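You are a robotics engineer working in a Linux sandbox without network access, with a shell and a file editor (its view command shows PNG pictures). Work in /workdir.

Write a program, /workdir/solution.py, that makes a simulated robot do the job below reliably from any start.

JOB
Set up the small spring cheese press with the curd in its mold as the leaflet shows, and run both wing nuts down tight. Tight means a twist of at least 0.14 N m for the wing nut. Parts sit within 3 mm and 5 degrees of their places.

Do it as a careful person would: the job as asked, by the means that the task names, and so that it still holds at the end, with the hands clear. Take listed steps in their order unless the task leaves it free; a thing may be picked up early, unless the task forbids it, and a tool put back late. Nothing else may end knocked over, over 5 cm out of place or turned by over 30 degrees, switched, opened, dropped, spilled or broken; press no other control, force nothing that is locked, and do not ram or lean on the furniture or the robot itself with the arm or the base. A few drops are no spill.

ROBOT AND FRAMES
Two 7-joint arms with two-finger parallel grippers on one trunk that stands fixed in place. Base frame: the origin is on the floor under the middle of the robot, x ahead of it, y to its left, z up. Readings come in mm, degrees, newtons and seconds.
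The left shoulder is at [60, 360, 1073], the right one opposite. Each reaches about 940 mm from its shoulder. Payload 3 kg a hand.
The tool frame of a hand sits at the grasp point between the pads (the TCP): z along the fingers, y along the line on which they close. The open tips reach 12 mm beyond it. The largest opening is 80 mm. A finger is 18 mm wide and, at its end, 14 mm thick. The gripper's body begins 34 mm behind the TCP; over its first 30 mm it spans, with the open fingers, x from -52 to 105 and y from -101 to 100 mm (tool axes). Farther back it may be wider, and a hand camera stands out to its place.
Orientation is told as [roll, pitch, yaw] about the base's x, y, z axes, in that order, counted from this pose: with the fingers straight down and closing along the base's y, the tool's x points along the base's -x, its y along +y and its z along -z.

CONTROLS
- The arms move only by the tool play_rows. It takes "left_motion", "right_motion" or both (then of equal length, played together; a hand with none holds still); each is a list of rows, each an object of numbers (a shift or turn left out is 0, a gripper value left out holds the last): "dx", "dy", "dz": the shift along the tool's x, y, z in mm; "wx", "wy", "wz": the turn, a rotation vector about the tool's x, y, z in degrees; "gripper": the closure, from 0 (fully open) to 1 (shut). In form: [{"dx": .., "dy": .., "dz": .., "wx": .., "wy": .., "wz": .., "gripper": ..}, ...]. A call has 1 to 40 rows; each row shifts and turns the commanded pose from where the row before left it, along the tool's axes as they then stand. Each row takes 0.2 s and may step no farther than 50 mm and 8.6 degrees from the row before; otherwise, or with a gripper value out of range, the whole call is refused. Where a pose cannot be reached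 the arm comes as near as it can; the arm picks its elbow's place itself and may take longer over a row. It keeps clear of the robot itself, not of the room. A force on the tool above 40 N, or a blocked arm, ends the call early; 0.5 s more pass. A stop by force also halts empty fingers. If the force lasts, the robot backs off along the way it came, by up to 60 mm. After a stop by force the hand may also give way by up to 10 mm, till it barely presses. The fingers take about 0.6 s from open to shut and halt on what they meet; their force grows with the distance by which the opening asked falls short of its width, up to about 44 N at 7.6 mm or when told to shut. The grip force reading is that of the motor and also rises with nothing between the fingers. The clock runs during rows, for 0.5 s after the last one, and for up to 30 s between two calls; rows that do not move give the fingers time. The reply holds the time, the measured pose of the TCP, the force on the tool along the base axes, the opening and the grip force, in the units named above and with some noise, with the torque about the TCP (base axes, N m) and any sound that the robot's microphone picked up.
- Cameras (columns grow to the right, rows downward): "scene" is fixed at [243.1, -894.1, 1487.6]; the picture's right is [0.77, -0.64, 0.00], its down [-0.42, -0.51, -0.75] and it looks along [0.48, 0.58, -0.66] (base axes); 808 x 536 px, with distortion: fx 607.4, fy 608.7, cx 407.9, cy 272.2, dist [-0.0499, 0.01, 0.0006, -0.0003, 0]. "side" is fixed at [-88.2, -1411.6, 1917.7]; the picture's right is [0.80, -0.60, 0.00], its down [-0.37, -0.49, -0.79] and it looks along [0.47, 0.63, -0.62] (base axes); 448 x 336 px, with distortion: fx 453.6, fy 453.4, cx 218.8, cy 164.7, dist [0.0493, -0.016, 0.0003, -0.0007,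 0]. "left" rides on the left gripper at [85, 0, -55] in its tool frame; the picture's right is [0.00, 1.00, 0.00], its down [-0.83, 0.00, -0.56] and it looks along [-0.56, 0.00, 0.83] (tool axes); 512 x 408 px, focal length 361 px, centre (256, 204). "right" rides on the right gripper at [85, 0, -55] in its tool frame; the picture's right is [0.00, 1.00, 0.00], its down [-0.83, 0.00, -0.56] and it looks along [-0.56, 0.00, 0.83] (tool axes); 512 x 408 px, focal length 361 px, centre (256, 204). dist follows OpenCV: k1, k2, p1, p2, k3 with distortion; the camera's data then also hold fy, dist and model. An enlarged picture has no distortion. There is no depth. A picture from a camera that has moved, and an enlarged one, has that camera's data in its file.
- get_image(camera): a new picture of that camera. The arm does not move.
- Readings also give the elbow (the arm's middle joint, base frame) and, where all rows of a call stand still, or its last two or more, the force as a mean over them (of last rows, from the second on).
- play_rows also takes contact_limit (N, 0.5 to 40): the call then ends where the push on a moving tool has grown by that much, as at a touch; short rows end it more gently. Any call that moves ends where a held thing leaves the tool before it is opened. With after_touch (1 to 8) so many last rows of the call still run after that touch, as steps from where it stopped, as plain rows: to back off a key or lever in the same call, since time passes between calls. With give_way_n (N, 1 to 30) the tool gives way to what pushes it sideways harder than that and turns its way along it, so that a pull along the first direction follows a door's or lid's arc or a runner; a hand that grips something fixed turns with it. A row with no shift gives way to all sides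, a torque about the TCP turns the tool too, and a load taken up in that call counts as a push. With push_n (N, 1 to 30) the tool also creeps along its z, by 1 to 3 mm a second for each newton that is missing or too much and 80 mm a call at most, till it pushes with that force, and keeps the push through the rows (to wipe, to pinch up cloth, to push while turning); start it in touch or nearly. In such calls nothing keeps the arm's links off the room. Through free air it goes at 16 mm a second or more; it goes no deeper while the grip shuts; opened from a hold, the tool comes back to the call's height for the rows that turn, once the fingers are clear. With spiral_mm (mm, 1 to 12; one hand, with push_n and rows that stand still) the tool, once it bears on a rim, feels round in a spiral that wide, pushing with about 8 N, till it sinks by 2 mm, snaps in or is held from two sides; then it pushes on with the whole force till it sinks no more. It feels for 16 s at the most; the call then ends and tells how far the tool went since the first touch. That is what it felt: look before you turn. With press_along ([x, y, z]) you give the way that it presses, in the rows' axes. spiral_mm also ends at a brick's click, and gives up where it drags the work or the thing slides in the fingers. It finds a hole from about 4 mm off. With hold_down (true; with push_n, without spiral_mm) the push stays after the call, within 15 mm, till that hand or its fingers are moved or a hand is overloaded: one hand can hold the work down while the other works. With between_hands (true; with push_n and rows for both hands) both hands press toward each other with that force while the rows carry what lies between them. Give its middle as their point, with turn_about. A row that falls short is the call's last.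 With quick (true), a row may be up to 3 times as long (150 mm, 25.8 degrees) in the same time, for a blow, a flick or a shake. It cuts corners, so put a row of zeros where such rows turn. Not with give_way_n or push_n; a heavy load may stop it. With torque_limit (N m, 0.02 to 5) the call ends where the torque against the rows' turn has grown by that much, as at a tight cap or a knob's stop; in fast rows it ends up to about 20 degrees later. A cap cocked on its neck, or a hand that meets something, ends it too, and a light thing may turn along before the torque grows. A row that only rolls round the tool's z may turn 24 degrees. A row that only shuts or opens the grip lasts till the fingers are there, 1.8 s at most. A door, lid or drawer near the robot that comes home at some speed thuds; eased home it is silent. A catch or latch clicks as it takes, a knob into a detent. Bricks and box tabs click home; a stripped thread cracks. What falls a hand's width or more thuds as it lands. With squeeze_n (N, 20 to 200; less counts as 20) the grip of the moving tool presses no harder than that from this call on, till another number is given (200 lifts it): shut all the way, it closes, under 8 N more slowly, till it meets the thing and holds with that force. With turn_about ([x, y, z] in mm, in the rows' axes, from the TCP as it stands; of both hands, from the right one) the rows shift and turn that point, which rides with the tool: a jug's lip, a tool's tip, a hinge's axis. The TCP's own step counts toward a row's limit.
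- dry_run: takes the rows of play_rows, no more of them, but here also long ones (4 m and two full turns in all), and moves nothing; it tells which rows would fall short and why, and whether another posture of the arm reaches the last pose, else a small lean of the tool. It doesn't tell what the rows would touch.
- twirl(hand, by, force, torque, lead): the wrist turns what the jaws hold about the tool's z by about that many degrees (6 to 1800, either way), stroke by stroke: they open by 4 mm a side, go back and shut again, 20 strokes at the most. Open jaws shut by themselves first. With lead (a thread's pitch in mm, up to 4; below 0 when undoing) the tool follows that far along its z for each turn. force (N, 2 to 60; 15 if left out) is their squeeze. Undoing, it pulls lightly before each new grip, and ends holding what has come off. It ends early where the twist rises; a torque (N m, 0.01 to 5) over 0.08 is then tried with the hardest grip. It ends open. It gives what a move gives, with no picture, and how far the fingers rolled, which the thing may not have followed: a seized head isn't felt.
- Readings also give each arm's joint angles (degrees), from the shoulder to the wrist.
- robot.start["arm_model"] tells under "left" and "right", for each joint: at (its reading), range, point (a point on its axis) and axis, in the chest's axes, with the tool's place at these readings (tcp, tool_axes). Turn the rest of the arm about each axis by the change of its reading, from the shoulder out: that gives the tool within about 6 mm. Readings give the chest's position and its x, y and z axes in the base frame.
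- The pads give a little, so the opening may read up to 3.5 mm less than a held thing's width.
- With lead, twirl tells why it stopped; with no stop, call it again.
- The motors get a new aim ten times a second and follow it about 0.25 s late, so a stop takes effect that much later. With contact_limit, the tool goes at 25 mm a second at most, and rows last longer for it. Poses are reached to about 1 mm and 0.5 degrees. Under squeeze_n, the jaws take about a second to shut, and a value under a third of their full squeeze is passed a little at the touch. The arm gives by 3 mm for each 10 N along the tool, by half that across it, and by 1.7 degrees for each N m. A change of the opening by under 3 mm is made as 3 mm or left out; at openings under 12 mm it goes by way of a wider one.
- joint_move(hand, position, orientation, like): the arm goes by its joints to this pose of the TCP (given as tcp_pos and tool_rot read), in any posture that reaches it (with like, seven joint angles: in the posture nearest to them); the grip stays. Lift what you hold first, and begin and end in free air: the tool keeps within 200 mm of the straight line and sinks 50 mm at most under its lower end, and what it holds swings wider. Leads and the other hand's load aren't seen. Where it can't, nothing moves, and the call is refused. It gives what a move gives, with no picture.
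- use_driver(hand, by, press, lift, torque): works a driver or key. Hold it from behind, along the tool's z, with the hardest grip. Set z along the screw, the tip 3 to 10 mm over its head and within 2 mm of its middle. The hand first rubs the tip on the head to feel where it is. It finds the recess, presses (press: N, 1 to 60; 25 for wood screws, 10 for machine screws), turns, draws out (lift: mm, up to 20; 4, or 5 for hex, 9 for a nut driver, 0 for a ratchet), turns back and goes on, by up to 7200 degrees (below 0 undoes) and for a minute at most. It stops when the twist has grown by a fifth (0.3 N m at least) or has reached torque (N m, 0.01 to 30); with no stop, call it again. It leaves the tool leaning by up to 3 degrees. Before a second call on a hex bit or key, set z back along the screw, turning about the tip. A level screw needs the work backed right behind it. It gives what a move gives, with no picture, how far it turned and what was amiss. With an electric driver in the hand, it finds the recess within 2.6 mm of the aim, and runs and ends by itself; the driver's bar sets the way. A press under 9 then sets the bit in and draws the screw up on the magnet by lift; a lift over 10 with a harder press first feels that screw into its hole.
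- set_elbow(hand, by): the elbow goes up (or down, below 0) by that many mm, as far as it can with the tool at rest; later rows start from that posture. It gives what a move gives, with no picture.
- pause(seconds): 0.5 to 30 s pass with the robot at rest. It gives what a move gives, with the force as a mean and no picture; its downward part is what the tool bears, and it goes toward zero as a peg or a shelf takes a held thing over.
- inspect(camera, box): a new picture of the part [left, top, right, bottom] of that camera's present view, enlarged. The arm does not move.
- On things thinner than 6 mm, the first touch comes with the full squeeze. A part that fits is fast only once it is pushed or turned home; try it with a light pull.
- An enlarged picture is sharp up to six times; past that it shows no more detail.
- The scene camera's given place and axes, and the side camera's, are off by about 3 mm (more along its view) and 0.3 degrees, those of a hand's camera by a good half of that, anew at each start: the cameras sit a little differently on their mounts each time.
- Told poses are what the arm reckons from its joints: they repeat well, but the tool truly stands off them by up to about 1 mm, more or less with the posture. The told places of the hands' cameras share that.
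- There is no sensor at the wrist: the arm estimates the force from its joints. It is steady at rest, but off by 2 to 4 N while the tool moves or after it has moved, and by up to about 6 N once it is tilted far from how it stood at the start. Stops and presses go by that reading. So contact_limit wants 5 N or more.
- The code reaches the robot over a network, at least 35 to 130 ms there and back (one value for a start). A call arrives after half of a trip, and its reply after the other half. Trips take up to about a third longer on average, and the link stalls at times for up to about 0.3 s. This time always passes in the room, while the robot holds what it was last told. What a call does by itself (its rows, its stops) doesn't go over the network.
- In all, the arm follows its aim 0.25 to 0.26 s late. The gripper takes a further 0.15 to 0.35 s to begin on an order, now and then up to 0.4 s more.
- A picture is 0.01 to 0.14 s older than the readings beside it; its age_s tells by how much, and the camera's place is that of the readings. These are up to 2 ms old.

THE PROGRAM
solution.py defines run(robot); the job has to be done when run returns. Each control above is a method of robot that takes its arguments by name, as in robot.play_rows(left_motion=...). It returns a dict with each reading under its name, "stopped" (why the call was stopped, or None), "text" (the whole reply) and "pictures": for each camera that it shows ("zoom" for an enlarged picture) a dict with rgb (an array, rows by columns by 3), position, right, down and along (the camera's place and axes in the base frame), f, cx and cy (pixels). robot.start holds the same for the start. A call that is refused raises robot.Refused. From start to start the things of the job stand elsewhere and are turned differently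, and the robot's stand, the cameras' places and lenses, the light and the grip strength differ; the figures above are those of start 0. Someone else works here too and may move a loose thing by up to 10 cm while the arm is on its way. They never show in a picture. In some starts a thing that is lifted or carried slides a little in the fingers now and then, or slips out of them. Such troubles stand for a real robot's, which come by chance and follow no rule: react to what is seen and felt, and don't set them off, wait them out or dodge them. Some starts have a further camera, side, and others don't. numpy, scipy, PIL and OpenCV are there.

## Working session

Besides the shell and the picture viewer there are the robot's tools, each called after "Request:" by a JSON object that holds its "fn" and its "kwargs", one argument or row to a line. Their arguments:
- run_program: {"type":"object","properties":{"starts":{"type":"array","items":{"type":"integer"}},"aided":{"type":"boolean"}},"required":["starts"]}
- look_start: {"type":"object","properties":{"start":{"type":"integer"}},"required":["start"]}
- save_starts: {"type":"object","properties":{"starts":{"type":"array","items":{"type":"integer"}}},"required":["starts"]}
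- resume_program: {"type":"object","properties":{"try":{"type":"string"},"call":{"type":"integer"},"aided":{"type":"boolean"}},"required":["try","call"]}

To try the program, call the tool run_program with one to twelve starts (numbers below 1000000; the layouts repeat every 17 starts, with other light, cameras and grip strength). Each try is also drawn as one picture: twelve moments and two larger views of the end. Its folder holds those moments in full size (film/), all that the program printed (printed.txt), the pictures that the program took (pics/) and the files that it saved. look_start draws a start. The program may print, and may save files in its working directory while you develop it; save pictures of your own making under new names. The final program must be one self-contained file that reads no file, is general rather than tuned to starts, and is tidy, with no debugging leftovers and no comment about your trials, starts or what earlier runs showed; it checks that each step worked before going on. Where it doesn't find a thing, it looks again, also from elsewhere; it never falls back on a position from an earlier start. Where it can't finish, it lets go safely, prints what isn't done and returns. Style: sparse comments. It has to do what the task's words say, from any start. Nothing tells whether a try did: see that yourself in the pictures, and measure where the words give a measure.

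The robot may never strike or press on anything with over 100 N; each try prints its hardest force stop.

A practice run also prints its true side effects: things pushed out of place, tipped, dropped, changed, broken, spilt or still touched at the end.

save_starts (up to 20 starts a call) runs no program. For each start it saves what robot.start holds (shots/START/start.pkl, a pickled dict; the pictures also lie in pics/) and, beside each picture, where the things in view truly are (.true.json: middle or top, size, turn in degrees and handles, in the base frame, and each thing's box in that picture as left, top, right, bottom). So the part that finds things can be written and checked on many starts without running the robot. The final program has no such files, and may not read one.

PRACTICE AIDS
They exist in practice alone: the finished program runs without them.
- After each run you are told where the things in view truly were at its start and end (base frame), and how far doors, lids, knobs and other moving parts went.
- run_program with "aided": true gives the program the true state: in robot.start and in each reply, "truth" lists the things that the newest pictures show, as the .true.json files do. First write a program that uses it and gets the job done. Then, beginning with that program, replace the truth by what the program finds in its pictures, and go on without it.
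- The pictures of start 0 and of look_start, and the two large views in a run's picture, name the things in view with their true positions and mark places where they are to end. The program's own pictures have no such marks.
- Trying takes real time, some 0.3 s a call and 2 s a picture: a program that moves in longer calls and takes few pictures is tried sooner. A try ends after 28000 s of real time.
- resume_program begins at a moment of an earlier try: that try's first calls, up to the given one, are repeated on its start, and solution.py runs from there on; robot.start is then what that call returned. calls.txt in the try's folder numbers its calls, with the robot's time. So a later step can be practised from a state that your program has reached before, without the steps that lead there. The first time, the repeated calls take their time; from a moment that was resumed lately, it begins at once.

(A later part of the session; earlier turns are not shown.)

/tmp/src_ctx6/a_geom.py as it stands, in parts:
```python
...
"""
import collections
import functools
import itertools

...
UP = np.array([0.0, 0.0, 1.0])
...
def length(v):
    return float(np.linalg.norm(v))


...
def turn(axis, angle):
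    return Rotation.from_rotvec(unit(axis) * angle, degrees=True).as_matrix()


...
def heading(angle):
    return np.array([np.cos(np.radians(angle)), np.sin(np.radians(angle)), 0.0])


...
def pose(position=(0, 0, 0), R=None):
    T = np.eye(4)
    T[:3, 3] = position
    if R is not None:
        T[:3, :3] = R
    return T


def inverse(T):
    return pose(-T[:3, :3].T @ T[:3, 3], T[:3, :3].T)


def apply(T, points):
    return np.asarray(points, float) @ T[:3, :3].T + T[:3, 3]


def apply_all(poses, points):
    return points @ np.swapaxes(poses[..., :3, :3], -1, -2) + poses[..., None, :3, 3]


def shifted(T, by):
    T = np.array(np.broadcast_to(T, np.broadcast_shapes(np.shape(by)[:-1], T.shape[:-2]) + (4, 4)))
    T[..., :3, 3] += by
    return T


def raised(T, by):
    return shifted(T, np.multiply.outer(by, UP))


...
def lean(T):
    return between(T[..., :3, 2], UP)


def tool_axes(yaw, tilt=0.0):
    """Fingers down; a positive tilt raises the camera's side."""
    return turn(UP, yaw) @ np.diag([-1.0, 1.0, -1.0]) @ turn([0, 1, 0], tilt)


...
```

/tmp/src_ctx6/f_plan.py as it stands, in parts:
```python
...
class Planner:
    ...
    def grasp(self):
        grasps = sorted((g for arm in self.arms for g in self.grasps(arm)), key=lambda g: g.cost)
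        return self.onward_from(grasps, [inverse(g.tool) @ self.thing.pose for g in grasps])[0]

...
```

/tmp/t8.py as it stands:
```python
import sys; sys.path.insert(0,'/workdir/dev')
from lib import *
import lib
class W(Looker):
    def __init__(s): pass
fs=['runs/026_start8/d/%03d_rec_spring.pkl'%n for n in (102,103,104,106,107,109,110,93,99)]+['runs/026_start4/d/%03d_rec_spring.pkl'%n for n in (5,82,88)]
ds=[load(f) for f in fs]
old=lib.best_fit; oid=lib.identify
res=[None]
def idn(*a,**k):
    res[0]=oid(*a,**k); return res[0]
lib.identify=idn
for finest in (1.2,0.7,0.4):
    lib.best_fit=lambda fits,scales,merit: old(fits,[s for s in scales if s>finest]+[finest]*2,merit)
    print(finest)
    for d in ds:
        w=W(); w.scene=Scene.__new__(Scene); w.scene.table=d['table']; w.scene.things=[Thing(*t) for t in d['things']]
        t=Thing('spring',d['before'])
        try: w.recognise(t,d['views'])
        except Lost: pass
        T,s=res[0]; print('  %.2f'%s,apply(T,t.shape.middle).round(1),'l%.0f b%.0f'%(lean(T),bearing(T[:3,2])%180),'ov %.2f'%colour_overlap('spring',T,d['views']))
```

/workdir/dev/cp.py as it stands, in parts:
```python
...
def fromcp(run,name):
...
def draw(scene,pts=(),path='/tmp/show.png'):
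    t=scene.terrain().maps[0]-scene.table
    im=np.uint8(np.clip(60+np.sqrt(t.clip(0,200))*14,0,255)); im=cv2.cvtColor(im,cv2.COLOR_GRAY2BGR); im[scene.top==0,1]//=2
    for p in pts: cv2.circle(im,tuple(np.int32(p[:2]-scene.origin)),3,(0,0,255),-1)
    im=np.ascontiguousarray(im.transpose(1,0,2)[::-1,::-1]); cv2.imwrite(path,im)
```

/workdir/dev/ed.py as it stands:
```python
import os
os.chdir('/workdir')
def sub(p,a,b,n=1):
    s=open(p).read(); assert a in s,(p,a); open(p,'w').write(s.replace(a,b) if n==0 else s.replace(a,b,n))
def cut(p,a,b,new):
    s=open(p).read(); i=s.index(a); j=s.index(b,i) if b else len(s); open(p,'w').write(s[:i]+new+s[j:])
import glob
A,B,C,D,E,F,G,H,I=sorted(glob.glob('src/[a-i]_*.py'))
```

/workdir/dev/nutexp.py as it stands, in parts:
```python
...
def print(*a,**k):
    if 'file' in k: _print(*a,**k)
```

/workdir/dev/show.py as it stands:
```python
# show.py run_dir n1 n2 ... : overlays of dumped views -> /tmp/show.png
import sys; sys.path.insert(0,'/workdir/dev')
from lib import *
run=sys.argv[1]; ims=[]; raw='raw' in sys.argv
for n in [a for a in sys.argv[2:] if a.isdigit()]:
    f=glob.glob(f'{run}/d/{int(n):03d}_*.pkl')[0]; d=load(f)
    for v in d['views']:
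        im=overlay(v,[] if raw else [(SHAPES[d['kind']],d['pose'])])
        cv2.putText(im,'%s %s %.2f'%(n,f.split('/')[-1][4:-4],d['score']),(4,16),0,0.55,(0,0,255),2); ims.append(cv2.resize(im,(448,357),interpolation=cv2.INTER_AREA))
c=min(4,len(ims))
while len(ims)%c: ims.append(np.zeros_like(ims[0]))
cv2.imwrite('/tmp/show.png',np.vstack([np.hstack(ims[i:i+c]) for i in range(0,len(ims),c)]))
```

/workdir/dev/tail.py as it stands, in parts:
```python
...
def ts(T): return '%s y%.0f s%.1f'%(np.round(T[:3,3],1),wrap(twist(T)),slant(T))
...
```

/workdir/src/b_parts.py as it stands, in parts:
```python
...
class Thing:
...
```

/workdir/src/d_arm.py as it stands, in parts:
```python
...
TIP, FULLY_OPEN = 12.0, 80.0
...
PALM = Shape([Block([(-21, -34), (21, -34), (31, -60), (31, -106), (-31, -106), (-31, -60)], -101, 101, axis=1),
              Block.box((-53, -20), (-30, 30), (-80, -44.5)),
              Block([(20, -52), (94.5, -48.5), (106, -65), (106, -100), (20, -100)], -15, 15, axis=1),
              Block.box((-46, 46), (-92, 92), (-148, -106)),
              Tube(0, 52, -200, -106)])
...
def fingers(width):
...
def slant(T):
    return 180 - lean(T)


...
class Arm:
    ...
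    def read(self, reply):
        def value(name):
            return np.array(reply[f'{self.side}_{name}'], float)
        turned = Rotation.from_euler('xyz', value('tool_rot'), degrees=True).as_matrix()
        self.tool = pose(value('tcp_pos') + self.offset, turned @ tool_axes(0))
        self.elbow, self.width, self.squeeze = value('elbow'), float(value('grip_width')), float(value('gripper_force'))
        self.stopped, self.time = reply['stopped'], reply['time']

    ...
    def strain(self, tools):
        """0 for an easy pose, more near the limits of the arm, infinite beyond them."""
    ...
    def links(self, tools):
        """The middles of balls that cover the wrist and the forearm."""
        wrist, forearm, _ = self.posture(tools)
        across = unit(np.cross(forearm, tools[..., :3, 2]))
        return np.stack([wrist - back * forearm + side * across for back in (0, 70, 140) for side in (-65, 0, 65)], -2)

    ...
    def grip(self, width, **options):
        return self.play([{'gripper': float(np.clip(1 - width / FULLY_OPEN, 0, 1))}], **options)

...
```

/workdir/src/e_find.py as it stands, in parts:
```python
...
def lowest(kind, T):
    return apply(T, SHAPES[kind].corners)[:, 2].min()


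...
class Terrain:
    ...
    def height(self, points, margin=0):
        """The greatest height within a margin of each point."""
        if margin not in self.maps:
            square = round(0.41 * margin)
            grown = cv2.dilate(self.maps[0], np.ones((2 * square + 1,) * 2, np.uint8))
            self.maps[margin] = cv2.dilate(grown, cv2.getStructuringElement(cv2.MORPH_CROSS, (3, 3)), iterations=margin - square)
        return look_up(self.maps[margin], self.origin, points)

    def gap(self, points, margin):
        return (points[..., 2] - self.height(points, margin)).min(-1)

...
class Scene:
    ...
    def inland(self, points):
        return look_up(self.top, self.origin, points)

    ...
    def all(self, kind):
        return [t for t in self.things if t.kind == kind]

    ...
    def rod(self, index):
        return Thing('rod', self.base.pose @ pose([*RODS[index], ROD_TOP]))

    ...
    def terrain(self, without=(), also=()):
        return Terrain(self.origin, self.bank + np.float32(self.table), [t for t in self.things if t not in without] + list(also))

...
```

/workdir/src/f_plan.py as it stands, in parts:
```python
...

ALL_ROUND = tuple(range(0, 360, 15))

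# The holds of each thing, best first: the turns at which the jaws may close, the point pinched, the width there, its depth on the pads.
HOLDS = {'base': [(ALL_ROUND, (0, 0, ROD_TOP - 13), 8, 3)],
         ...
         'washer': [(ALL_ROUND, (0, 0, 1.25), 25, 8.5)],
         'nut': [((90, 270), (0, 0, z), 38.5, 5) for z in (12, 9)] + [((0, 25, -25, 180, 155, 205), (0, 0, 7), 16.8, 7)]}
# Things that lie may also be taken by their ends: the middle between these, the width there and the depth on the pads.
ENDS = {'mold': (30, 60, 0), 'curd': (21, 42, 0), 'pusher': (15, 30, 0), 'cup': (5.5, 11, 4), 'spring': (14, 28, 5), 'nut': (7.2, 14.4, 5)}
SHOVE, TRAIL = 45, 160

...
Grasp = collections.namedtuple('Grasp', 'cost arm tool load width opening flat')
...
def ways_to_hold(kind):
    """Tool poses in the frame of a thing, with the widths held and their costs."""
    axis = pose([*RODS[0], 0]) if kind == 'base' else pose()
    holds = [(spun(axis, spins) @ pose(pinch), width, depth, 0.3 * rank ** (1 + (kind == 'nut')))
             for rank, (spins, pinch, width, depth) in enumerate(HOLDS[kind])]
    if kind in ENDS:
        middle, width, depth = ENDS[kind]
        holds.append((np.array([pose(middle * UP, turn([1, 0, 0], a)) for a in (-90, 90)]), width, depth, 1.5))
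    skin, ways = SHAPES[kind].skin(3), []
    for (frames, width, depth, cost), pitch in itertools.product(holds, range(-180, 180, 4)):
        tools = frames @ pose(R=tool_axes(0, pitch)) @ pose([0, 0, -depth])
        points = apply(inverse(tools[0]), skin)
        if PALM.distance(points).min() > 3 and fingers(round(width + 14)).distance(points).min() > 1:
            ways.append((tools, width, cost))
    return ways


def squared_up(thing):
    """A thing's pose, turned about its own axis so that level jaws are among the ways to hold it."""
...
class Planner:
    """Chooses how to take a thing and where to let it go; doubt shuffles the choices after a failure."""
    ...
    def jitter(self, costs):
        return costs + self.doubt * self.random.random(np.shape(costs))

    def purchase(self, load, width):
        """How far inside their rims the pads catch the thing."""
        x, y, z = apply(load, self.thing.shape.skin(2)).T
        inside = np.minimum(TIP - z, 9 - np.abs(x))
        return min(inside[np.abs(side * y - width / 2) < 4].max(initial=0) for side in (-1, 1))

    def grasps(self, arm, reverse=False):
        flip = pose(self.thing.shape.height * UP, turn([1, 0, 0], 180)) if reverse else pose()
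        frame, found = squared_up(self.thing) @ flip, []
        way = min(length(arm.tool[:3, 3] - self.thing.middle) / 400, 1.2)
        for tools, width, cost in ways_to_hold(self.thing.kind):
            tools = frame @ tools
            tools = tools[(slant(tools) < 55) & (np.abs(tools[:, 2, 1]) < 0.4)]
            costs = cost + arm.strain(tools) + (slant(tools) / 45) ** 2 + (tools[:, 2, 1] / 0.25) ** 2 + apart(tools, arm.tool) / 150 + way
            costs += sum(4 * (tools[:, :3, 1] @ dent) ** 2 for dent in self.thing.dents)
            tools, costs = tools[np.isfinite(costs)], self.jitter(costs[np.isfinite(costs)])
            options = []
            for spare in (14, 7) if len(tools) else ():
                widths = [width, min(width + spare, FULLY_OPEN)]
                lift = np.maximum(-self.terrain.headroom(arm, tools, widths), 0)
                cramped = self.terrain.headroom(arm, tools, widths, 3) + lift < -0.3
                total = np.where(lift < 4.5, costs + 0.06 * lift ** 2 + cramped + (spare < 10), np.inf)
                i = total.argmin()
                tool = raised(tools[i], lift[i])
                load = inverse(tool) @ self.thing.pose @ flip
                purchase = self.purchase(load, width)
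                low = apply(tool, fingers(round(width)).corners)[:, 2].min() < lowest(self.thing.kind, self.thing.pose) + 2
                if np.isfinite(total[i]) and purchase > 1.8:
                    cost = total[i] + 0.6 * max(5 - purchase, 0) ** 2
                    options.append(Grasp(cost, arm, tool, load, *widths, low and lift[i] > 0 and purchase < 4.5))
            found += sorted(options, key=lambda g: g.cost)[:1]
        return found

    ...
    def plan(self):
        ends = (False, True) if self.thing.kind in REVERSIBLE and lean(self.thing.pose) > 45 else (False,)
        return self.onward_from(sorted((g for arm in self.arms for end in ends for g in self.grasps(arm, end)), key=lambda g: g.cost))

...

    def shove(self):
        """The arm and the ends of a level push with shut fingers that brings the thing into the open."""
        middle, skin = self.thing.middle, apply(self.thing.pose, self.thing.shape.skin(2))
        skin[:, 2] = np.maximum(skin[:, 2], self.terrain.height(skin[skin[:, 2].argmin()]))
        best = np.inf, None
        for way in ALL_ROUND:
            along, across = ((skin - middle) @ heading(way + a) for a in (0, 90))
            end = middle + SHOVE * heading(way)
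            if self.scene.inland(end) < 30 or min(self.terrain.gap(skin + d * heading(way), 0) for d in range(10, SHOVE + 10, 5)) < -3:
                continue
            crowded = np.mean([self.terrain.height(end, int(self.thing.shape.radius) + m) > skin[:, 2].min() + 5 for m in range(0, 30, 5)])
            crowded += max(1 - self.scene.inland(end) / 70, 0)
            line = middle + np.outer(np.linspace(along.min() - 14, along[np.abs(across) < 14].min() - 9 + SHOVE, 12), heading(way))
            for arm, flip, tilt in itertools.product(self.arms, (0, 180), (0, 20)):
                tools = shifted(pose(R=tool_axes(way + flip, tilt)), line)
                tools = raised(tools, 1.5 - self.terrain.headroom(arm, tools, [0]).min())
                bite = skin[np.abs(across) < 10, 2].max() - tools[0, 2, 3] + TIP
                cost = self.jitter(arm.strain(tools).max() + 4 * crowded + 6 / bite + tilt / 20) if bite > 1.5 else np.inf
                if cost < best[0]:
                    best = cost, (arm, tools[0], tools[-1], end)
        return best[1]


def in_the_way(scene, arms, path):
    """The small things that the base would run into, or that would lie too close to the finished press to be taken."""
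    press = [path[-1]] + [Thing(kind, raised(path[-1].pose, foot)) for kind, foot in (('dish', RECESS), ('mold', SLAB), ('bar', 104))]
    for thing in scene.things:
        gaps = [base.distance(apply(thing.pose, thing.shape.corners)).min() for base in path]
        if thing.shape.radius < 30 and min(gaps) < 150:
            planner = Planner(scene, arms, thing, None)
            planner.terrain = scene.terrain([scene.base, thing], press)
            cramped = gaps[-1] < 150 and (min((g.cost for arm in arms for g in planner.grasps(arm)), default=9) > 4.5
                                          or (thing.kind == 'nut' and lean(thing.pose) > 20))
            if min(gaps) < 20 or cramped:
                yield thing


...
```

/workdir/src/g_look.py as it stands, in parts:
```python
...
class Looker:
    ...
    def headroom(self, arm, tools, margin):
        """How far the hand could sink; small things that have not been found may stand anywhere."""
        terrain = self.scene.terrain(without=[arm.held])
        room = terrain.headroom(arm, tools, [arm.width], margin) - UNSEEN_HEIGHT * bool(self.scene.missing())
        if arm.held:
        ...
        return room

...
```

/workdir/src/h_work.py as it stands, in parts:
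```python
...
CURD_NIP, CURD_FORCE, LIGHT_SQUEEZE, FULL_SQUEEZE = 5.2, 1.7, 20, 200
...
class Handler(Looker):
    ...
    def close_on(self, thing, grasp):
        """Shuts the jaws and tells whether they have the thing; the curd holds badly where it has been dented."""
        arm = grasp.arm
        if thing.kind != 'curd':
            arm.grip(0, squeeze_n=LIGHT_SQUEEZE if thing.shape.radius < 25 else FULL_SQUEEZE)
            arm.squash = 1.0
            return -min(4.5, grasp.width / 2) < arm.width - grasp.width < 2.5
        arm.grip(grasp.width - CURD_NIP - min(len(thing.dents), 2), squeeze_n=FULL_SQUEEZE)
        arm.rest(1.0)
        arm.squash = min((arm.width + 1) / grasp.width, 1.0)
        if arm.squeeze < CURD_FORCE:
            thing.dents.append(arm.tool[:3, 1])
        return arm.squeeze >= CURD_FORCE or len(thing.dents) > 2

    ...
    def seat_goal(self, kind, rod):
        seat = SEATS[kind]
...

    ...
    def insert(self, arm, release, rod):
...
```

```bash
cd /workdir; cat runs/037_*/res.txt | sort -k2,2n -k4,4n -k6,6n -k8,8 | sed 's/z //;s/ a / a/;s/ sq / q/;s/ up / u/;s/px //;s/pz //' | awk '{printf "%s;  ", $0; if (NR%2==0) print ""}' | sed 's/  */ /g' ; grep -h "passed its limit" runs/037_*/log.txt | cut -c1-130
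```

```text
8 a58 q20 u0.0 -4.8 5.0 F 3.0 w 36.7 held [0. 0.7 1. ]; 8 a58 q20 u0.0 5.0 4.7 F 3.7 w 36.7 held [-0.5 -0.1 0.1]; 
8 a58 q20 u1.2 5.0 5.5 F 1.1 w 36.8 held [ 0.1 0.7 -0.3]; 8 a58 q200 u0.0 -5.1 5.0 F 2.0 w 36.3 held [0.1 0.1 0. ]; 
8 a68 q20 u0.0 -3.9 2.7 F 3.0 w 36.7 held [0.1 0.5 2.3]; 8 a68 q20 u0.0 -4.0 4.9 F 3.7 w 36.7 held [-0.3 0.1 -0.2]; 
8 a68 q20 u0.0 -4.1 4.9 F 0.6 w 36.6 held [ 0.3 -0.4 0.3]; 8 a68 q20 u1.2 -4.4 5.6 F 1.3 w 36.8 held [ 0.2 0.8 -0.3]; 
8 a68 q20 u1.2 -4.7 5.2 F 1.4 w 36.4 slip; 8 a68 q20 u1.2 5.7 7.2 F 0.1 w 36.8 held [-0.1 0.4 -0.9]; 
8 a68 q200 u0.0 -4.2 6.1 F 1.7 w 36.4 held [-0.1 0.3 0.4]; 8 a68 q200 u0.0 -4.8 5.7 F 0.6 w 36.6 held [-0.1 0.1 -0.1]; 
8 a68 q200 u0.0 -5.1 6.8 F 1.6 w 36.3 held [-0. 0.5 -1.2]; 8 a68 q200 u0.0 3.8 4.7 F 1.3 w 36.2 held [ 0.4 -0. 0.2]; 
8 a68 q200 u0.0 3.9 5.0 F 3.4 w 36.7 held [ 0.3 -0.2 0.5]; 8 a68 q200 u1.2 -3.8 5.4 F 0.1 w 36.7 held [-0.3 0.6 0.2]; 
8 a80 q20 u0.0 -3.5 4.3 F 2.2 w 36.7 held [-0.3 0.1 0. ]; 8 a80 q20 u0.0 -4.0 5.1 F 1.2 w 36.4 slip; 
8 a80 q20 u0.0 -4.6 5.7 F -0.8 w 36.7 held [-0. 0.1 -0.3]; 8 a80 q20 u0.0 4.1 6.0 F 0.8 w 36.4 slip; 
8 a80 q20 u1.2 -3.5 4.3 F 2.7 w 36.7 held [-0.2 -0.2 1. ]; 8 a80 q200 u0.0 -3.3 4.1 F 2.5 w 36.5 held [ 0.1 -0.4 0.4]; 
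8 a80 q200 u0.0 -3.9 4.4 F 2.1 w 36.3 held [ 0. -0.6 0.1]; 8 a80 q200 u0.0 -4.2 4.5 F 2.4 w 36.4 held [ 0. -0. 0.7]; 
8 a80 q200 u1.2 -3.5 5.8 F 1.0 w 36.2 slip; 8 a80 q200 u1.2 -3.7 4.1 F 3.5 w 36.7 held [-0.1 -0.2 0.9]; 
8 a80 q200 u1.2 4.4 5.7 F -1.6 w 36.7 held [-0.6 -0.4 -0.1]; 12 a58 q20 u0.0 -1.6 7.1 F 0.6 w 36.7 held [-0.7 -0.7 -0.4]; 
12 a58 q20 u0.0 1.1 5.2 F 1.1 w 36.7 held [1.1 0.3 1.2]; 12 a58 q20 u0.0 1.3 7.3 F 0.7 w 36.6 held [ 0.1 -0.4 0.1]; 
12 a58 q20 u1.2 -2.3 8.1 F 1.2 w 23.0 squirt; 12 a58 q20 u1.2 1.9 7.6 F 0.5 w 36.6 held [ 0.3 -0.1 -0.2]; 
12 a58 q20 u1.2 2.4 7.5 F -0.4 w 15.2 squirt; 12 a58 q20 u1.2 2.4 7.8 F -0.5 w 25.5 squirt; 
12 a58 q200 u0.0 -1.0 6.9 F 2.0 w 36.3 held [-0.6 -0.2 -0.1]; 12 a58 q200 u0.0 -1.7 7.4 F 2.6 w 3.1 squirt; 
12 a58 q200 u0.0 1.7 7.1 F 3.6 w 16.0 squirt; 12 a58 q200 u1.2 -1.2 7.2 F 1.9 w 36.2 held [-0.1 -0. 0.2]; 
12 a58 q200 u1.2 -1.6 7.9 F 0.2 w 0.0 squirt; 12 a58 q200 u1.2 -2.3 7.8 F 0.5 w 6.0 squirt; 
12 a58 q200 u1.2 1.2 7.4 F -1.4 w 0.0 squirt; 12 a68 q20 u0.0 -0.4 6.3 F 2.6 w 36.5 held [0.7 0.1 0.4]; 
12 a68 q20 u0.0 -0.6 6.1 F 3.3 w 36.8 held [ 0.5 -0.2 0.3]; 12 a68 q20 u0.0 -0.9 6.4 F 1.5 w 36.7 held [ 0.1 -0.1 0.3]; 
12 a68 q20 u0.0 -1.1 6.5 F -1.2 w 36.6 held [ 0.2 -0.4 0.2]; 12 a68 q20 u0.0 -1.8 8.6 F 2.4 w 24.6 squirt; 
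12 a68 q20 u0.0 0.0 5.7 F -1.3 w 26.5 squirt; 12 a68 q20 u0.0 0.4 6.5 F 2.7 w 4.3 squirt; 
12 a68 q20 u1.2 -1.1 7.4 F -1.3 w 23.2 squirt; 12 a68 q20 u1.2 -1.3 7.2 F 2.0 w 16.0 squirt; 
12 a68 q20 u1.2 -1.6 7.7 F 1.7 w 24.5 squirt; 12 a68 q20 u1.2 -2.5 9.1 F 1.5 w 25.4 squirt; 
12 a68 q20 u1.2 1.3 7.3 F 0.5 w 20.0 squirt; 12 a68 q200 u0.0 -0.4 7.0 F 1.4 w 3.1 squirt; 
12 a68 q200 u0.0 -0.8 6.6 F -1.8 w 36.3 held [0. 0.1 0.1]; 12 a68 q200 u0.0 -0.8 7.3 F 1.3 w 36.4 held [ 0.3 -0.5 -0.2]; 
12 a68 q200 u0.0 -1.2 6.4 F 3.2 w 36.7 held [-0.3 1.2 0.2]; 12 a68 q200 u0.0 0.2 6.7 F 1.7 w 36.2 held [ 0.2 0.3 -0.3]; 
12 a68 q200 u0.0 0.4 6.5 F 3.0 w 36.3 held [ 0.1 -0. 0. ]; 12 a68 q200 u1.2 -0.9 7.1 F 0.6 w 9.2 squirt; 
12 a68 q200 u1.2 -0.9 8.3 F 1.6 w 0.0 squirt; 12 a68 q200 u1.2 -1.3 7.7 F -0.4 w 15.0 squirt; 
12 a68 q200 u1.2 -1.4 8.5 F -0.8 w 2.8 squirt; 12 a68 q200 u1.2 1.1 6.8 F 4.3 w 0.0 squirt; 
12 a68 q200 u1.2 1.4 9.4 F 1.1 w 24.2 squirt; 12 a80 q20 u0.0 -0.1 5.3 F 0.2 w 36.6 held [-0.3 0. 0.2]; 
12 a80 q20 u0.0 -0.1 5.6 F -0.9 w 36.7 slip; 12 a80 q20 u0.0 -0.3 4.9 F 2.9 w 36.8 held [0.1 0. 0.1]; 
12 a80 q20 u0.0 -0.6 4.9 F 0.2 w 36.7 held [ 0.4 -0.1 0.4]; 12 a80 q20 u0.0 -0.6 5.6 F -0.3 w 36.7 held [-0.1 -0.8 -0.5]; 
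12 a80 q20 u0.0 0.2 5.4 F 0.5 w 36.6 held [-0. 0.2 0.1]; 12 a80 q20 u0.0 0.3 4.9 F 2.5 w 36.7 held [-0.2 0. 0.6]; 
12 a80 q20 u0.0 0.3 5.5 F 1.3 w 36.9 held [0.2 0.7 0. ]; 12 a80 q20 u0.0 0.4 5.4 F 1.1 w 36.7 held [ 0. -0.3 0.3]; 
12 a80 q20 u0.0 0.7 4.9 F 2.2 w 36.6 held [-0.2 -0.5 0.3]; 12 a80 q20 u1.2 -0.1 6.1 F 2.0 w 36.8 held [-0.1 0.8 -0.1]; 
12 a80 q20 u1.2 -0.4 7.1 F -1.8 w 22.6 squirt; 12 a80 q20 u1.2 0.0 6.4 F 1.4 w 16.8 squirt; 
12 a80 q20 u1.2 0.4 6.7 F 2.0 w 0.0 squirt; 12 a80 q200 u0.0 -0.0 6.0 F 2.3 w 36.2 held [ 0.7 -0.1 -0.2]; 
12 a80 q200 u0.0 -0.1 3.2 F -0.8 w 36.5 held [-0.1 0.3 2.8]; 12 a80 q200 u0.0 -0.3 4.8 F 1.3 w 36.2 held [ 0.1 -0.1 0.3]; 
12 a80 q200 u0.0 -0.3 5.2 F 0.1 w 4.4 squirt; 12 a80 q200 u0.0 -0.6 5.0 F 0.2 w 36.4 held [ 0. -0.9 -0. ]; 
12 a80 q200 u0.0 -0.6 5.4 F 0.0 w 36.4 held [ 0.1 -0.5 -0.2]; 12 a80 q200 u0.0 0.1 5.7 F 2.6 w 36.7 held [-0.3 0.3 -0.2]; 
12 a80 q200 u0.0 0.2 5.1 F 2.2 w 36.2 held [-0.3 0.5 -0.1]; 12 a80 q200 u0.0 0.2 6.0 F 2.4 w 36.5 held [-0.3 0.1 -0.2]; 
12 a80 q200 u0.0 0.3 5.1 F 1.6 w 36.4 held [-0.1 0.2 -0.1]; 12 a80 q200 u0.0 0.3 5.5 F 0.8 w 36.3 held [-0.1 -0.3 0.2]; 
12 a80 q200 u0.0 0.4 5.4 F 1.2 w 36.7 held [ 0. 0.2 -0.1]; 12 a80 q200 u0.0 0.6 6.1 F 0.9 w 36.3 held [-0.5 0.1 -0.6]; 
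12 a80 q200 u1.2 -0.0 6.3 F -0.7 w 36.0 held [ 0.3 -0.4 0.3]; 12 a80 q200 u1.2 -0.2 6.2 F 1.0 w 0.0 squirt; 
12 a80 q200 u1.2 -0.3 7.0 F 1.4 w 36.4 held [ 0.3 0.4 -0. ]; 12 a80 q200 u1.2 0.3 6.6 F -0.3 w 0.0 squirt; 
16 a58 q20 u0.0 1.6 9.1 F 2.7 w 12.0 squirt; 16 a58 q20 u0.0 1.7 9.5 F 2.3 w 9.6 squirt; 
16 a58 q20 u0.0 1.8 8.9 F 0.6 w 0.8 squirt; 16 a58 q20 u0.0 2.1 8.7 F 4.7 w 7.5 squirt; 
16 a58 q20 u0.0 2.7 9.7 F 1.0 w 0.7 squirt; 16 a58 q200 u0.0 -2.4 9.2 F -0.8 w 0.0 squirt; 
16 a58 q200 u0.0 1.9 9.7 F 2.8 w 0.0 squirt; 16 a58 q200 u0.0 2.1 8.8 F 2.7 w 0.0 squirt; 
16 a58 q200 u0.0 2.7 9.0 F 2.3 w 37.5 held [-0. -0.2 -0.1]; 16 a58 q200 u1.2 -1.2 10.4 F -0.4 w 9.3 squirt; 
16 a58 q200 u1.2 -1.3 10.5 F 2.1 w 25.1 squirt; 16 a68 q20 u0.0 2.7 7.8 F 0.7 w 13.9 squirt; 
16 a68 q20 u1.2 -3.2 7.6 F 1.8 w 0.0 squirt; 16 a68 q20 u1.2 2.8 8.8 F 2.0 w 25.8 squirt; 
16 a68 q20 u1.2 3.2 9.7 F 2.5 w 0.0 squirt; 16 a68 q200 u0.0 -2.1 7.7 F 0.9 w 0.0 squirt; 
16 a68 q200 u0.0 -2.9 6.4 F 1.4 w 0.0 squirt; 16 a68 q200 u0.0 -3.5 7.3 F -0.9 w 0.0 squirt; 
16 a68 q200 u0.0 3.0 7.9 F 2.8 w 0.0 squirt; 16 a68 q200 u0.0 3.4 8.7 F 0.3 w 0.0 squirt; 
16 a68 q200 u1.2 -1.5 10.0 F -0.9 w 15.3 squirt; 16 a68 q200 u1.2 -2.6 9.0 F 1.7 w 0.0 squirt; 
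16 a68 q200 u1.2 2.2 9.2 F 0.6 w 0.0 squirt; 16 a80 q20 u0.0 -3.9 5.3 F -0.1 w 36.7 held [-0. -0.2 0.5]; 
16 a80 q20 u0.0 -4.7 6.1 F -1.2 w 36.6 held [-0.2 0.2 -0.3]; 16 a80 q20 u0.0 3.5 6.7 F 0.0 w 23.5 squirt; 
16 a80 q20 u0.0 4.5 8.2 F 3.6 w 10.1 squirt; 16 a80 q20 u1.2 -3.5 6.8 F 0.7 w 22.5 squirt; 
16 a80 q20 u1.2 3.8 7.0 F -0.9 w 22.6 squirt; 16 a80 q200 u0.0 -4.0 5.9 F 2.0 w 36.2 held [-0. 0.4 -0.2]; 
16 a80 q200 u0.0 -4.2 5.6 F 2.8 w 36.2 held [ 0.4 -0.1 0.2]; 16 a80 q200 u0.0 3.8 6.7 F 0.4 w 36.4 held [-0.2 -0.2 -0.5]; 
16 a80 q200 u0.0 4.4 6.2 F 2.9 w 36.7 held [-0.2 -0.1 -0.2]; 16 a80 q200 u1.2 3.5 7.6 F -2.5 w 0.0 squirt; 
16 a80 q200 u1.2 4.4 6.9 F 1.7 w 36.3 held [-0.2 -0.1 0.1];   173     STOP r [ 657.  -229.8  763.4] y-15 s10.5 err [ 2.4 -0.8  4.3] F [0.1, 0.7, 0.4] M 0.04 w 4.4 0.0 q [18, 42, -7, 103, 14,
  173     grip 0.0 r [ 657.  -229.8  763.4] y-15 s10.5 err [0. 0. 0.] F [0.1, 0.7, 0.4] M 0.04 w 4.4 0.0 q [18, 42, -7, 103, 14, 4
 1294     STOP r [ 674.2 -122.1  761.8] y105 s32.2 err [0.3 1.7 1. ] F [-1.9, 0.6, 1.4] M 0.01 w 12.0 0.1 q [39, 51, -13, 91, -27,
 1294     grip 0.0 r [ 674.2 -122.1  761.8] y105 s32.2 err [0. 0. 0.] F [-1.9, 0.6, 1.4] M 0.01 w 12.0 0.1 q [39, 51, -13, 91, -27
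 1652     STOP r [ 677.  -168.5  762.5] y77 s9.5 err [0.8 0.2 1.3] F [-1.3, 1.8, 1.4] M -0.01 w 16.2 0.0 q [20, 42, -3, 105, 22, 2
```

```bash
cd /workdir; cat > /tmp/e.py <<'EOF'
exec(open('/workdir/dev/ed.py').read())
sub(F,"""'nut': [((90, 270), (0, 0, z), 38.5, 5) for z in (12, 9)] + [""","""'nut': [((90, 270), (0, 0, z), WING_SPAN, 4) for z in (12, 8, 16)] + [""")
sub(F,"ALL_ROUND = tuple(range(0, 360, 15))\n","ALL_ROUND = tuple(range(0, 360, 15))\nWING_SPAN, WING_TIPS = 38.5, (0, 0, 12)\n")
sub(F,"0.3 * rank ** (1 + (kind == 'nut')))","0.3 * rank)")
sub(F,"SHOVE, TRAIL = 45, 160","SHOVES, TRAIL = (40, 80), 160")
sub(F,'''        """How far inside their rims the pads catch the thing."""
''','''        """How far inside their rims the pads catch the thing; wing tips squirt out well before the pads' ends."""
        if width == WING_SPAN:
            x, _, z = apply(load, WING_TIPS)
            return min(2 * (7.2 - z), 9.5 - abs(x))
''')
cut(F,"                load = inverse(tool) @ self.thing.pose @ flip\n","            found += sorted(options",'''                gap = apply(tool, fingers(round(width)).corners)[:, 2].min() - lowest(self.thing.kind, self.thing.pose)
                grounded = lift[i] > 0 and gap < 2.5
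                purchase = self.purchase(inverse(raised(tool, -gap * grounded)) @ self.thing.pose @ flip, width)
                if np.isfinite(total[i]) and purchase > 1.8:
                    cost = total[i] + 0.6 * max(5 - purchase, 0) ** 2
                    options.append(Grasp(cost, arm, tool, inverse(tool) @ self.thing.pose @ flip, *widths, grounded and purchase < 6))
''')
cut(F,"    def shove(self):","def in_the_way",'''    def prospects(self, end):
        """How hard it would be to take the thing if it lay there."""
        moved = copy.copy(self)
        moved.thing = Thing(self.thing.kind, shifted(self.thing.pose, end - self.thing.middle))
        floor, size = lowest(self.thing.kind, self.thing.pose), int(self.thing.shape.radius)
        crowded = np.mean([self.terrain.height(end, size + margin) > floor + 5 for margin in range(0, 30, 5)])
        out_of_reach = 8 + min(length(end - arm.shoulder) for arm in self.arms) / 50
        return (min((g.cost for arm in self.arms for g in moved.grasps(arm)), default=out_of_reach)
                + 4 * crowded + 4 * max(1 - self.scene.inland(end) / 70, 0))

    def push(self, skin, way, distance):
        """The cost, the arm and the ends of the best level push with shut fingers."""
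        along, across = ((skin - self.thing.middle) @ heading(way + a) for a in (0, 90))
        turns = [(yaw, tilt) for yaw in range(0, 360, 45) for tilt in (0, 20, 40)]
        line = np.outer(np.linspace(along.min() - 18, along[np.abs(across) < 14].min() - 11 + distance, 7), heading(way))
        tools = np.array([shifted(pose(self.thing.middle, tool_axes(way + yaw, tilt)), line) for yaw, tilt in turns])
        everything, best = self.scene.terrain(), (np.inf,)
        for arm in self.arms:
            room = np.minimum(self.terrain.headroom(arm, tools, [0]).min(1), everything.headroom(arm, tools[:, 0], [0]))
            lines = raised(tools, 1.5 - room[:, None])
            bite = np.maximum(skin[np.abs(across) < 10, 2].max() - lines[:, 0, 2, 3] + TIP - 1.5, 1e-9)
            costs = self.jitter(arm.strain(lines).max(1) + 6 / bite + [tilt / 20 + (yaw % 90 > 0) + (yaw % 180 > 0) / 2 for yaw, tilt in turns])
            if costs.min() < min(best[0], 25):
                best = costs.min(), arm, *lines[costs.argmin(), [0, -1]]
        return best

    def shove(self):
        """The arm, the ends of a push and the spot where it leaves the thing, if there is a way to a better one."""
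        skin = apply(self.thing.pose, self.thing.shape.skin(2))
        skin[:, 2] = np.maximum(skin[:, 2], self.terrain.height(skin[skin[:, 2].argmin()]))
        best = np.inf, None
        for distance, way in itertools.product(SHOVES, ALL_ROUND):
            end = self.thing.middle + distance * heading(way)
            if self.scene.inland(end) > 30 and min(self.terrain.gap(skin + d * heading(way), 0) for d in range(10, distance + 10, 5)) > -3:
                cost, *push = self.push(skin, way, distance)
                if cost + distance / 40 < best[0]:
                    cost += distance / 40 + self.prospects(end)
                    best = min(best, (cost, (*push, end)), key=lambda b: b[0])
        return best[1]


''')
sub(A,"import collections\n","import collections\nimport copy\n")
sub(H,"""            arm.squash = 1.0
            return -min(4.5, grasp.width / 2) < arm.width - grasp.width < 2.5
""","""            if thing.kind == 'nut' and abs(arm.width - grasp.width) < 3:
                arm.grip(0, squeeze_n=FULL_SQUEEZE)
            arm.squash = 1.0
            return -min(4.5, grasp.width / 2) < arm.width - grasp.width < 2.5
""")
EOF
python3 /tmp/e.py; head -20 src/a_geom.py; grep -n "def raised" -A6 src/a_geom.py;  grep -n "def shifted" -A8 src/a_geom.py; cat dev/cp.py dev/t8.py
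```

```text
"""Assembles the spring cheese press and tightens its wing nuts.

Parts are found by fitting edge models to the pictures of the hand cameras.
Lengths are in mm, angles in degrees, poses are 4x4 matrices in the base frame.
"""
import collections
import copy
import functools
import itertools

import cv2
import numpy as np
from scipy.spatial.transform import Rotation

UP = np.array([0.0, 0.0, 1.0])


# ---------------------------------------------------------------- geometry

def unit(v):
96:def raised(T, by):
97-    return shifted(T, np.multiply.outer(by, UP))
98-
99-
100-def rotated(T, R, about):
101-    return pose(about + R @ (T[:3, 3] - about), R @ T[:3, :3])
102-
90:def shifted(T, by):
91-    T = np.array(np.broadcast_to(T, np.broadcast_shapes(np.shape(by)[:-1], T.shape[:-2]) + (4, 4)))
92-    T[..., :3, 3] += by
93-    return T
94-
95-
96-def raised(T, by):
97-    return shifted(T, np.multiply.outer(by, UP))
98-
import sys; sys.path.insert(0,'/workdir/dev')
from sim0 import *
def fromcp(run,name):
    sc,arms=pickle.load(open(f'/workdir/runs/{run}/cp_{name}.pkl','rb'))
    w=Assembler.__new__(Assembler); w.robot=None; w.scene=Scene.__new__(Scene); w.scene.__dict__=sc
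    things=[]
    for d in sc['things']:
        t=Thing(d['kind'],d['pose']); t.__dict__.update(d); things.append(t)
    w.scene.things=things; w.arms=[]
    for d in arms:
        a=Arm.__new__(Arm); a.__dict__=d; a.robot=None; a.held=None if d['held'] is None else things[d['held']]; w.arms.append(a)
    return w
def draw(scene,pts=(),path='/tmp/show.png'):
    t=scene.terrain().maps[0]-scene.table
    im=np.uint8(np.clip(60+np.sqrt(t.clip(0,200))*14,0,255)); im=cv2.cvtColor(im,cv2.COLOR_GRAY2BGR); im[scene.top==0,1]//=2
    for p in pts: cv2.circle(im,tuple(np.int32(p[:2]-scene.origin)),3,(0,0,255),-1)
    im=np.ascontiguousarray(im.transpose(1,0,2)[::-1,::-1]); cv2.imwrite(path,im)
import sys; sys.path.insert(0,'/workdir/dev')
from cp import *
import time
w=fromcp(sys.argv[1],sys.argv[2])
nut=w.scene.loose('nut')[0]
p0=nut.middle.copy(); floor=w.scene.floors(p0,0)[0]
print('at',p0,'floor',floor)
for tilt,roll in ((90,19.5),(90,0),(124,0),(180,0)):
  for yaw in range(0,360,60 if roll else 120):
    R=turn(UP,yaw)@turn([1,0,0],tilt)@turn(UP,roll)
    pos=np.r_[p0[:2],0]-R@nut.shape.middle; pos[2]=floor-(nut.shape.corners@R.T)[:,2].min()+float(sys.argv[3])
    nut.pose=pose(pos,R); t=time.time()
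    g,r=Planner(w.scene,w.arms,nut,w.seat_goal('nut',0)).plan()
    pl=Planner(w.scene,w.arms,nut,None)
    print(tilt,roll,yaw,'none' if not g else '%s %.1f %s open %.0f sink %.1f pur %.1f -> %.1f %s fall %.1f lean %.0f'%(g.arm.side,g.cost,ts(g.tool),g.opening,g.sink,pl.purchase(g.load,g.width),r.cost,ts(r.tool),r.fall,lean(r.tool@g.load)),'%.1fs'%(time.time()-t))
```

```bash
cd /workdir; sed -i 's/ sink %.1f pur/ flat %d pur/; s/g.opening,g.sink/g.opening,g.flat/' dev/t8.py; cat dev/sim0.py | head -20; python3 dev/t8.py 036_start57 washer1 0; python3 dev/t8.py 036_start57 washer1 -1.5 | head -6
cat > dev/t9.py <<'EOF'
import sys; sys.path.insert(0,'/workdir/dev')
from cp import *
import time
w=fromcp('036_start61','dish')
m=w.scene.all('mold')[0]
for mid,yaw in (((851.1,-107.4),109),((891.2,-141.3),110),((850,-190),20),((840,-150),60),((830,-250),130),((860,-100),20)):
    R=turn(UP,yaw)@turn([1,0,0],90)
    m.pose=pose(np.r_[mid,w.scene.table+29.3]-R@m.shape.middle,R)
    for k in range(3):
        t=time.time(); p=Planner(w.scene,w.arms,m,w.seat_goal('mold',None)); g,r=p.plan()
        if g: print(mid,yaw,'grasp %.1f'%g.cost,ts(g.tool),'-> %.1f'%r.cost,ts(r.tool),'lean %.0f'%lean(r.tool@g.load)); break
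        s=p.shove(); print(mid,yaw,'shove',s and (s[0].side,ts(s[1]),ts(s[2]),s[3].round()),'%.1fs'%(time.time()-t))
        if not s: break
        m.pose=shifted(m.pose,s[3]-m.middle)
EOF
python3 dev/t9.py
```

```text
# offline stand-ins for planning tests
import sys; sys.path.insert(0,'/workdir/dev')
from lib import *
import os,time
class Fake:
    def __init__(s,start): s.start=pickle.load(open(f'/workdir/shots/{start}/start.pkl','rb'))
    def get_image(s,camera): return s.start
def offline(s):
    w=Assembler(Fake(s)); f=f'/workdir/data/scene{s}.pkl'
    if not os.path.exists(f):
        m=Mosaic(survey_views(s)); w.scene=Scene(m); w.scene.table=745.
        for k,n in STOCK.items():
            for T,score in w.scene.candidates(k,m,n+2)[:n]: w.scene.things.append(Thing(k,T))
        pickle.dump(dict(w.scene.__dict__,things=[(t.kind,t.pose) for t in w.scene.things]),open(f,'wb'))
    w.scene=Scene.__new__(Scene); w.scene.__dict__=pickle.load(open(f,'rb')); w.scene.things=[Thing(*t) for t in w.scene.things]
    return w
at [ 641.34 -296.21  756.16] floor 744.7387995262122
90 19.5 0 right 2.1 [ 641.3 -295.7  759.5] y90 s26.0 open 52 flat 1 pur 4.7 -> 2.7 [ 683.5 -367.   774.1] y15 s36.0 fall 0.0 lean 28 2.9s
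90 19.5 60 right 1.7 [ 639.9 -295.4  758.1] y150 s10.0 open 52 flat 1 pur 5.4 -> 4.1 [ 679.2 -385.4  773.1] y-75 s48.0 fall 0.8 lean 32 2.3s
90 19.5 120 right 2.6 [ 639.  -298.4  758.1] y120 s8.0 open 28 flat 0 pur 8.7 -> 0.9 [ 677.4 -365.4  772. ] y15 s4.0 fall 0.0 lean 90 2.0s
90 19.5 180 right 0.9 [ 641.3 -294.4  757.1] y90 s2.0 open 52 flat 0 pur 6.4 -> 1.0 [ 678.8 -370.   771.4] y-60 s0.0 fall 0.0 lean 88 2.4s
90 19.5 240 right 1.3 [ 640.2 -295.6  757.6] y150 s6.0 open 52 flat 1 pur 5.4 -> 1.0 [ 678.6 -369.8  771.5] y-60 s4.0 fall 0.2 lean 92 2.2s
90 19.5 300 right 2.6 [ 643.8 -294.4  758.1] y120 s4.0 open 28 flat 0 pur 8.1 -> 0.9 [ 679.8 -366.   772. ] y150 s4.0 fall 0.0 lean 90 2.2s
90 0 0 right 2.1 [ 641.3 -295.7  759.5] y90 s26.0 open 52 flat 1 pur 4.7 -> 2.7 [ 679.4 -374.2  774.2] y-75 s36.0 fall 0.0 lean 28 2.3s
90 0 120 right 2.6 [ 638.7 -297.8  758.1] y120 s0.0 open 28 flat 0 pur 8.5 -> 0.8 [ 675.2 -367.   772. ] y60 s0.0 fall 0.0 lean 90 1.9s
90 0 240 right 1.3 [ 640.2 -295.6  757.6] y150 s6.0 open 52 flat 1 pur 5.3 -> 0.9 [ 679.1 -369.2  771.5] y-30 s4.0 fall 0.3 lean 92 1.5s
124 0 0 right 2.3 [ 641.3 -297.6  756.7] y90 s0.0 open 52 flat 1 pur 3.5 -> 1.8 [ 677.6 -368.   771.6] y120 s24.0 fall 2.1 lean 100 1.4s
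124 0 120 right 5.7 [ 645.4 -293.9  756.7] y30 s0.0 open 46 flat 1 pur 3.5 -> 1.6 [ 700.4 -367.1  773.2] y135 s28.0 fall 0.8 lean 96 1.3s
124 0 240 right 3.8 [ 640.1 -295.5  756.7] y-30 s0.0 open 52 flat 1 pur 3.5 -> 1.8 [ 677.8 -368.   771.6] y105 s24.0 fall 2.1 lean 100 1.7s
180 0 0 right 4.6 [ 641.3 -297.6  759.1] y90 s20.0 open 52 flat 1 pur 2.6 -> 4.2 [ 677.9 -377.3  769.4] y90 s48.0 fall 4.4 lean 112 1.6s
180 0 120 none 0.6s
180 0 240 right 5.1 [ 642.5 -296.9  761.1] y150 s20.0 open 52 flat 1 pur -1.2 -> 4.1 [ 679.2 -375.6  770.2] y75 s48.0 fall 3.7 lean 112 1.5s
at [ 641.34 -296.21  756.16] floor 744.7387995262122
90 19.5 0 right 2.1 [ 641.3 -295.2  758.9] y90 s18.0 open 52 flat 1 pur 2.2 -> 3.1 [ 677.9 -361.6  774.1] y90 s44.0 fall 0.0 lean 28 2.5s
90 19.5 60 right 2.0 [ 639.9 -295.4  758.1] y150 s10.0 open 52 flat 1 pur 2.8 -> 3.7 [ 677.9 -374.2  773.9] y90 s48.0 fall 0.0 lean 32 1.9s
90 19.5 120 right 2.6 [ 638.8 -298.1  757.3] y120 s4.0 open 28 flat 0 pur 8.1 -> 0.9 [ 679.1 -365.6  772.7] y-15 s4.0 fall 0.0 lean 90 1.8s
90 19.5 180 right 1.0 [ 641.3 -294.4  757. ] y90 s2.0 open 52 flat 0 pur 3.6 -> 1.0 [ 678.3 -370.1  772.8] y-75 s0.0 fall 0.0 lean 88 2.1s
90 19.5 240 right 1.5 [ 640.2 -295.6  757.6] y150 s6.0 open 52 flat 1 pur 2.4 -> 1.0 [ 678.6 -369.8  773. ] y-60 s4.0 fall 0.0 lean 92 2.0s
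(851.1, -107.4) 109 shove ('right', '[799.4 -77.5 762.3] y150 s20.0', '[ 840.1 -101.   762.3] y150 s20.0', array([ 886., -127.,  774.])) 2.2s
(851.1, -107.4) 109 shove ('right', '[ 898.5 -175.   798.9] y-165 s20.0', '[ 886.  -128.6  798.9] y-165 s20.0', array([875., -89., 774.])) 1.8s
(851.1, -107.4) 109 shove ('right', '[823.6 -58.9 773.2] y150 s40.0', '[864.4 -82.4 773.2] y150 s40.0', array([ 910., -109.,  774.])) 1.7s
(891.2, -141.3) 110 shove ('right', '[ 875.9 -198.5  813.6] y165 s20.0', '[ 888.1 -153.1  813.6] y165 s20.0', array([ 902., -103.,  774.])) 1.9s
(891.2, -141.3) 110 shove None 1.7s
(850, -190) 20 grasp 4.6 [ 856.  -208.4  776.9] y-67 s29.8 -> 3.6 [ 708.3 -177.4  814.6] y71 s64.0 lean 0
(840, -150) 60 shove None 0.2s
(830, -250) 130 grasp 3.4 [ 830.  -250.   774.3] y130 s0.0 -> 1.9 [ 617.7 -274.   774.3] y0 s0.0 lean 90
(860, -100) 20 grasp 3.1 [ 860.  -100.   774.3] y20 s20.0 -> 2.2 [ 617.7 -274.   774.5] y15 s0.0 lean 90
```

```bash
cd /workdir; cat > dev/t10.py <<'EOF'
import sys; sys.path.insert(0,'/workdir/dev')
from cp import *
w=fromcp('036_start61','dish')
m=w.scene.all('mold')[0]
mid,yaw=(851.1,-107.4),109
R=turn(UP,yaw)@turn([1,0,0],90)
m.pose=pose(np.r_[mid,w.scene.table+29.3]-R@m.shape.middle,R)
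p=Planner(w.scene,w.arms,m,w.seat_goal('mold',None))
skin=apply(m.pose,m.shape.skin(2))
for d in (40,80):
  for way in range(0,360,15):
    end=m.middle+d*heading(way)
    g=min(p.terrain.gap(skin + k * heading(way), 0) for k in range(10, d + 10, 5))
    c=p.push(skin,way,d)
    if g>-3 and w.scene.inland(end)>30: print(d,way,end[:2].round(),'push %.1f'%c[0],ts(c[2]) if len(c)>1 else '','pros %.1f'%p.prospects(end))
draw(w.scene,[w.scene.rod(0).pose[:3,3],w.scene.rod(1).pose[:3,3]])
EOF
python3 dev/t10.py
```

```text
40 0 [ 891. -107.] push 4.8 [ 795.2 -107.4  774.5] y135 s40.0 pros 27.7
40 15 [890. -97.] push inf  pros 29.1
40 30 [886. -87.] push inf  pros 30.4
40 45 [879. -79.] push 3.6 [ 810.2 -148.3  803.9] y135 s40.0 pros 30.3
40 60 [871. -73.] push inf  pros 30.2
40 150 [816. -87.] push inf  pros 5.9
40 165 [812. -97.] push inf  pros 6.3
40 285 [ 861. -146.] push 9.8 [838.4 -59.8 813. ] y150 s20.0 pros 29.6
40 300 [ 871. -142.] push inf  pros 28.5
40 315 [ 879. -136.] push 3.5 [810.5 -66.8 774.5] y135 s40.0 pros 28.0
40 330 [ 886. -127.] push 2.1 [799.4 -77.5 762.3] y150 s20.0 pros 26.8
40 345 [ 890. -118.] push inf  pros 26.3
80 0 [ 931. -107.] push inf  pros 28.9
80 15 [928. -87.] push inf  pros 27.9
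80 30 [920. -67.] push inf  pros 29.8
80 165 [774. -87.] push inf  pros 4.8
80 285 [ 872. -185.] push 14.1 [838.4 -59.8 813.6] y-165 s20.0 pros 27.6
80 300 [ 891. -177.] push inf  pros 26.0
80 315 [ 908. -164.] push inf  pros 27.2
80 330 [ 920. -147.] push inf  pros 28.6
80 345 [ 928. -128.] push inf  pros 29.6
```

View /tmp/show.png

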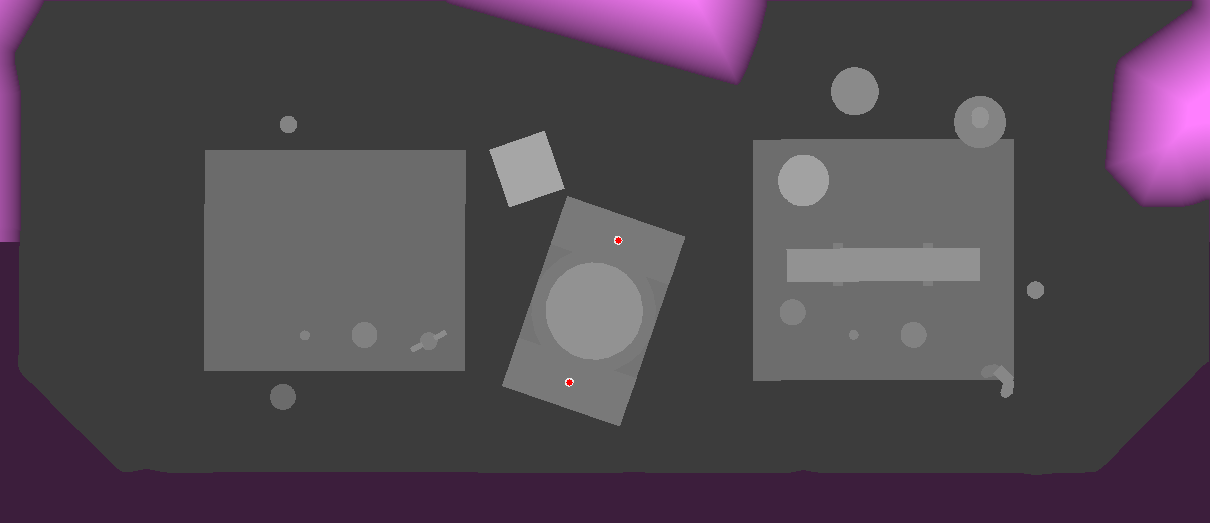

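```bash
cd /workdir; cat > dev/t10.py <<'EOF'
import sys; sys.path.insert(0,'/workdir/dev')
from cp import *
w=fromcp('036_start61','dish')
m=w.scene.all('mold')[0]
mid,yaw=(851.1,-107.4),109
R=turn(UP,yaw)@turn([1,0,0],90)
m.pose=pose(np.r_[mid,w.scene.table+29.3]-R@m.shape.middle,R)
p=Planner(w.scene,w.arms,m,w.seat_goal('mold',None)); arm=w.arms[1]; T=p.terrain
fr=squared_up(m); k=0
for tools,width,cost in ways_to_hold('mold'):
    tools=fr@tools; tools=tools[(slant(tools)<55)&(np.abs(tools[:,2,1])<0.1)]
    for t in tools:
        s=arm.strain(t[None])[0]
        if np.isfinite(s) and k<30:
            k+=1; t=t[None]; L=arm.links(t)
            print(ts(t[0]),width,'strain %.1f'%s,'tips %.0f palm %.0f links %.0f %.0f'%(T.gap(apply_all(t,fingers(72).skin(4)),2)[0],T.gap(apply_all(t,PALM.skin(12)),7)[0],T.gap(L,35)[0]-58,T.gap(L,60)[0]-30))
print(len(ways_to_hold('mold')))
EOF
python3 dev/t10.py
```

```text
163
```

```bash
cd /workdir; python3 dev/show.py runs/036_start61 37 38 34; python3 -c "
from PIL import Image; print(Image.open('/tmp/show.png').size)"
```

```text
(1792, 714)
```

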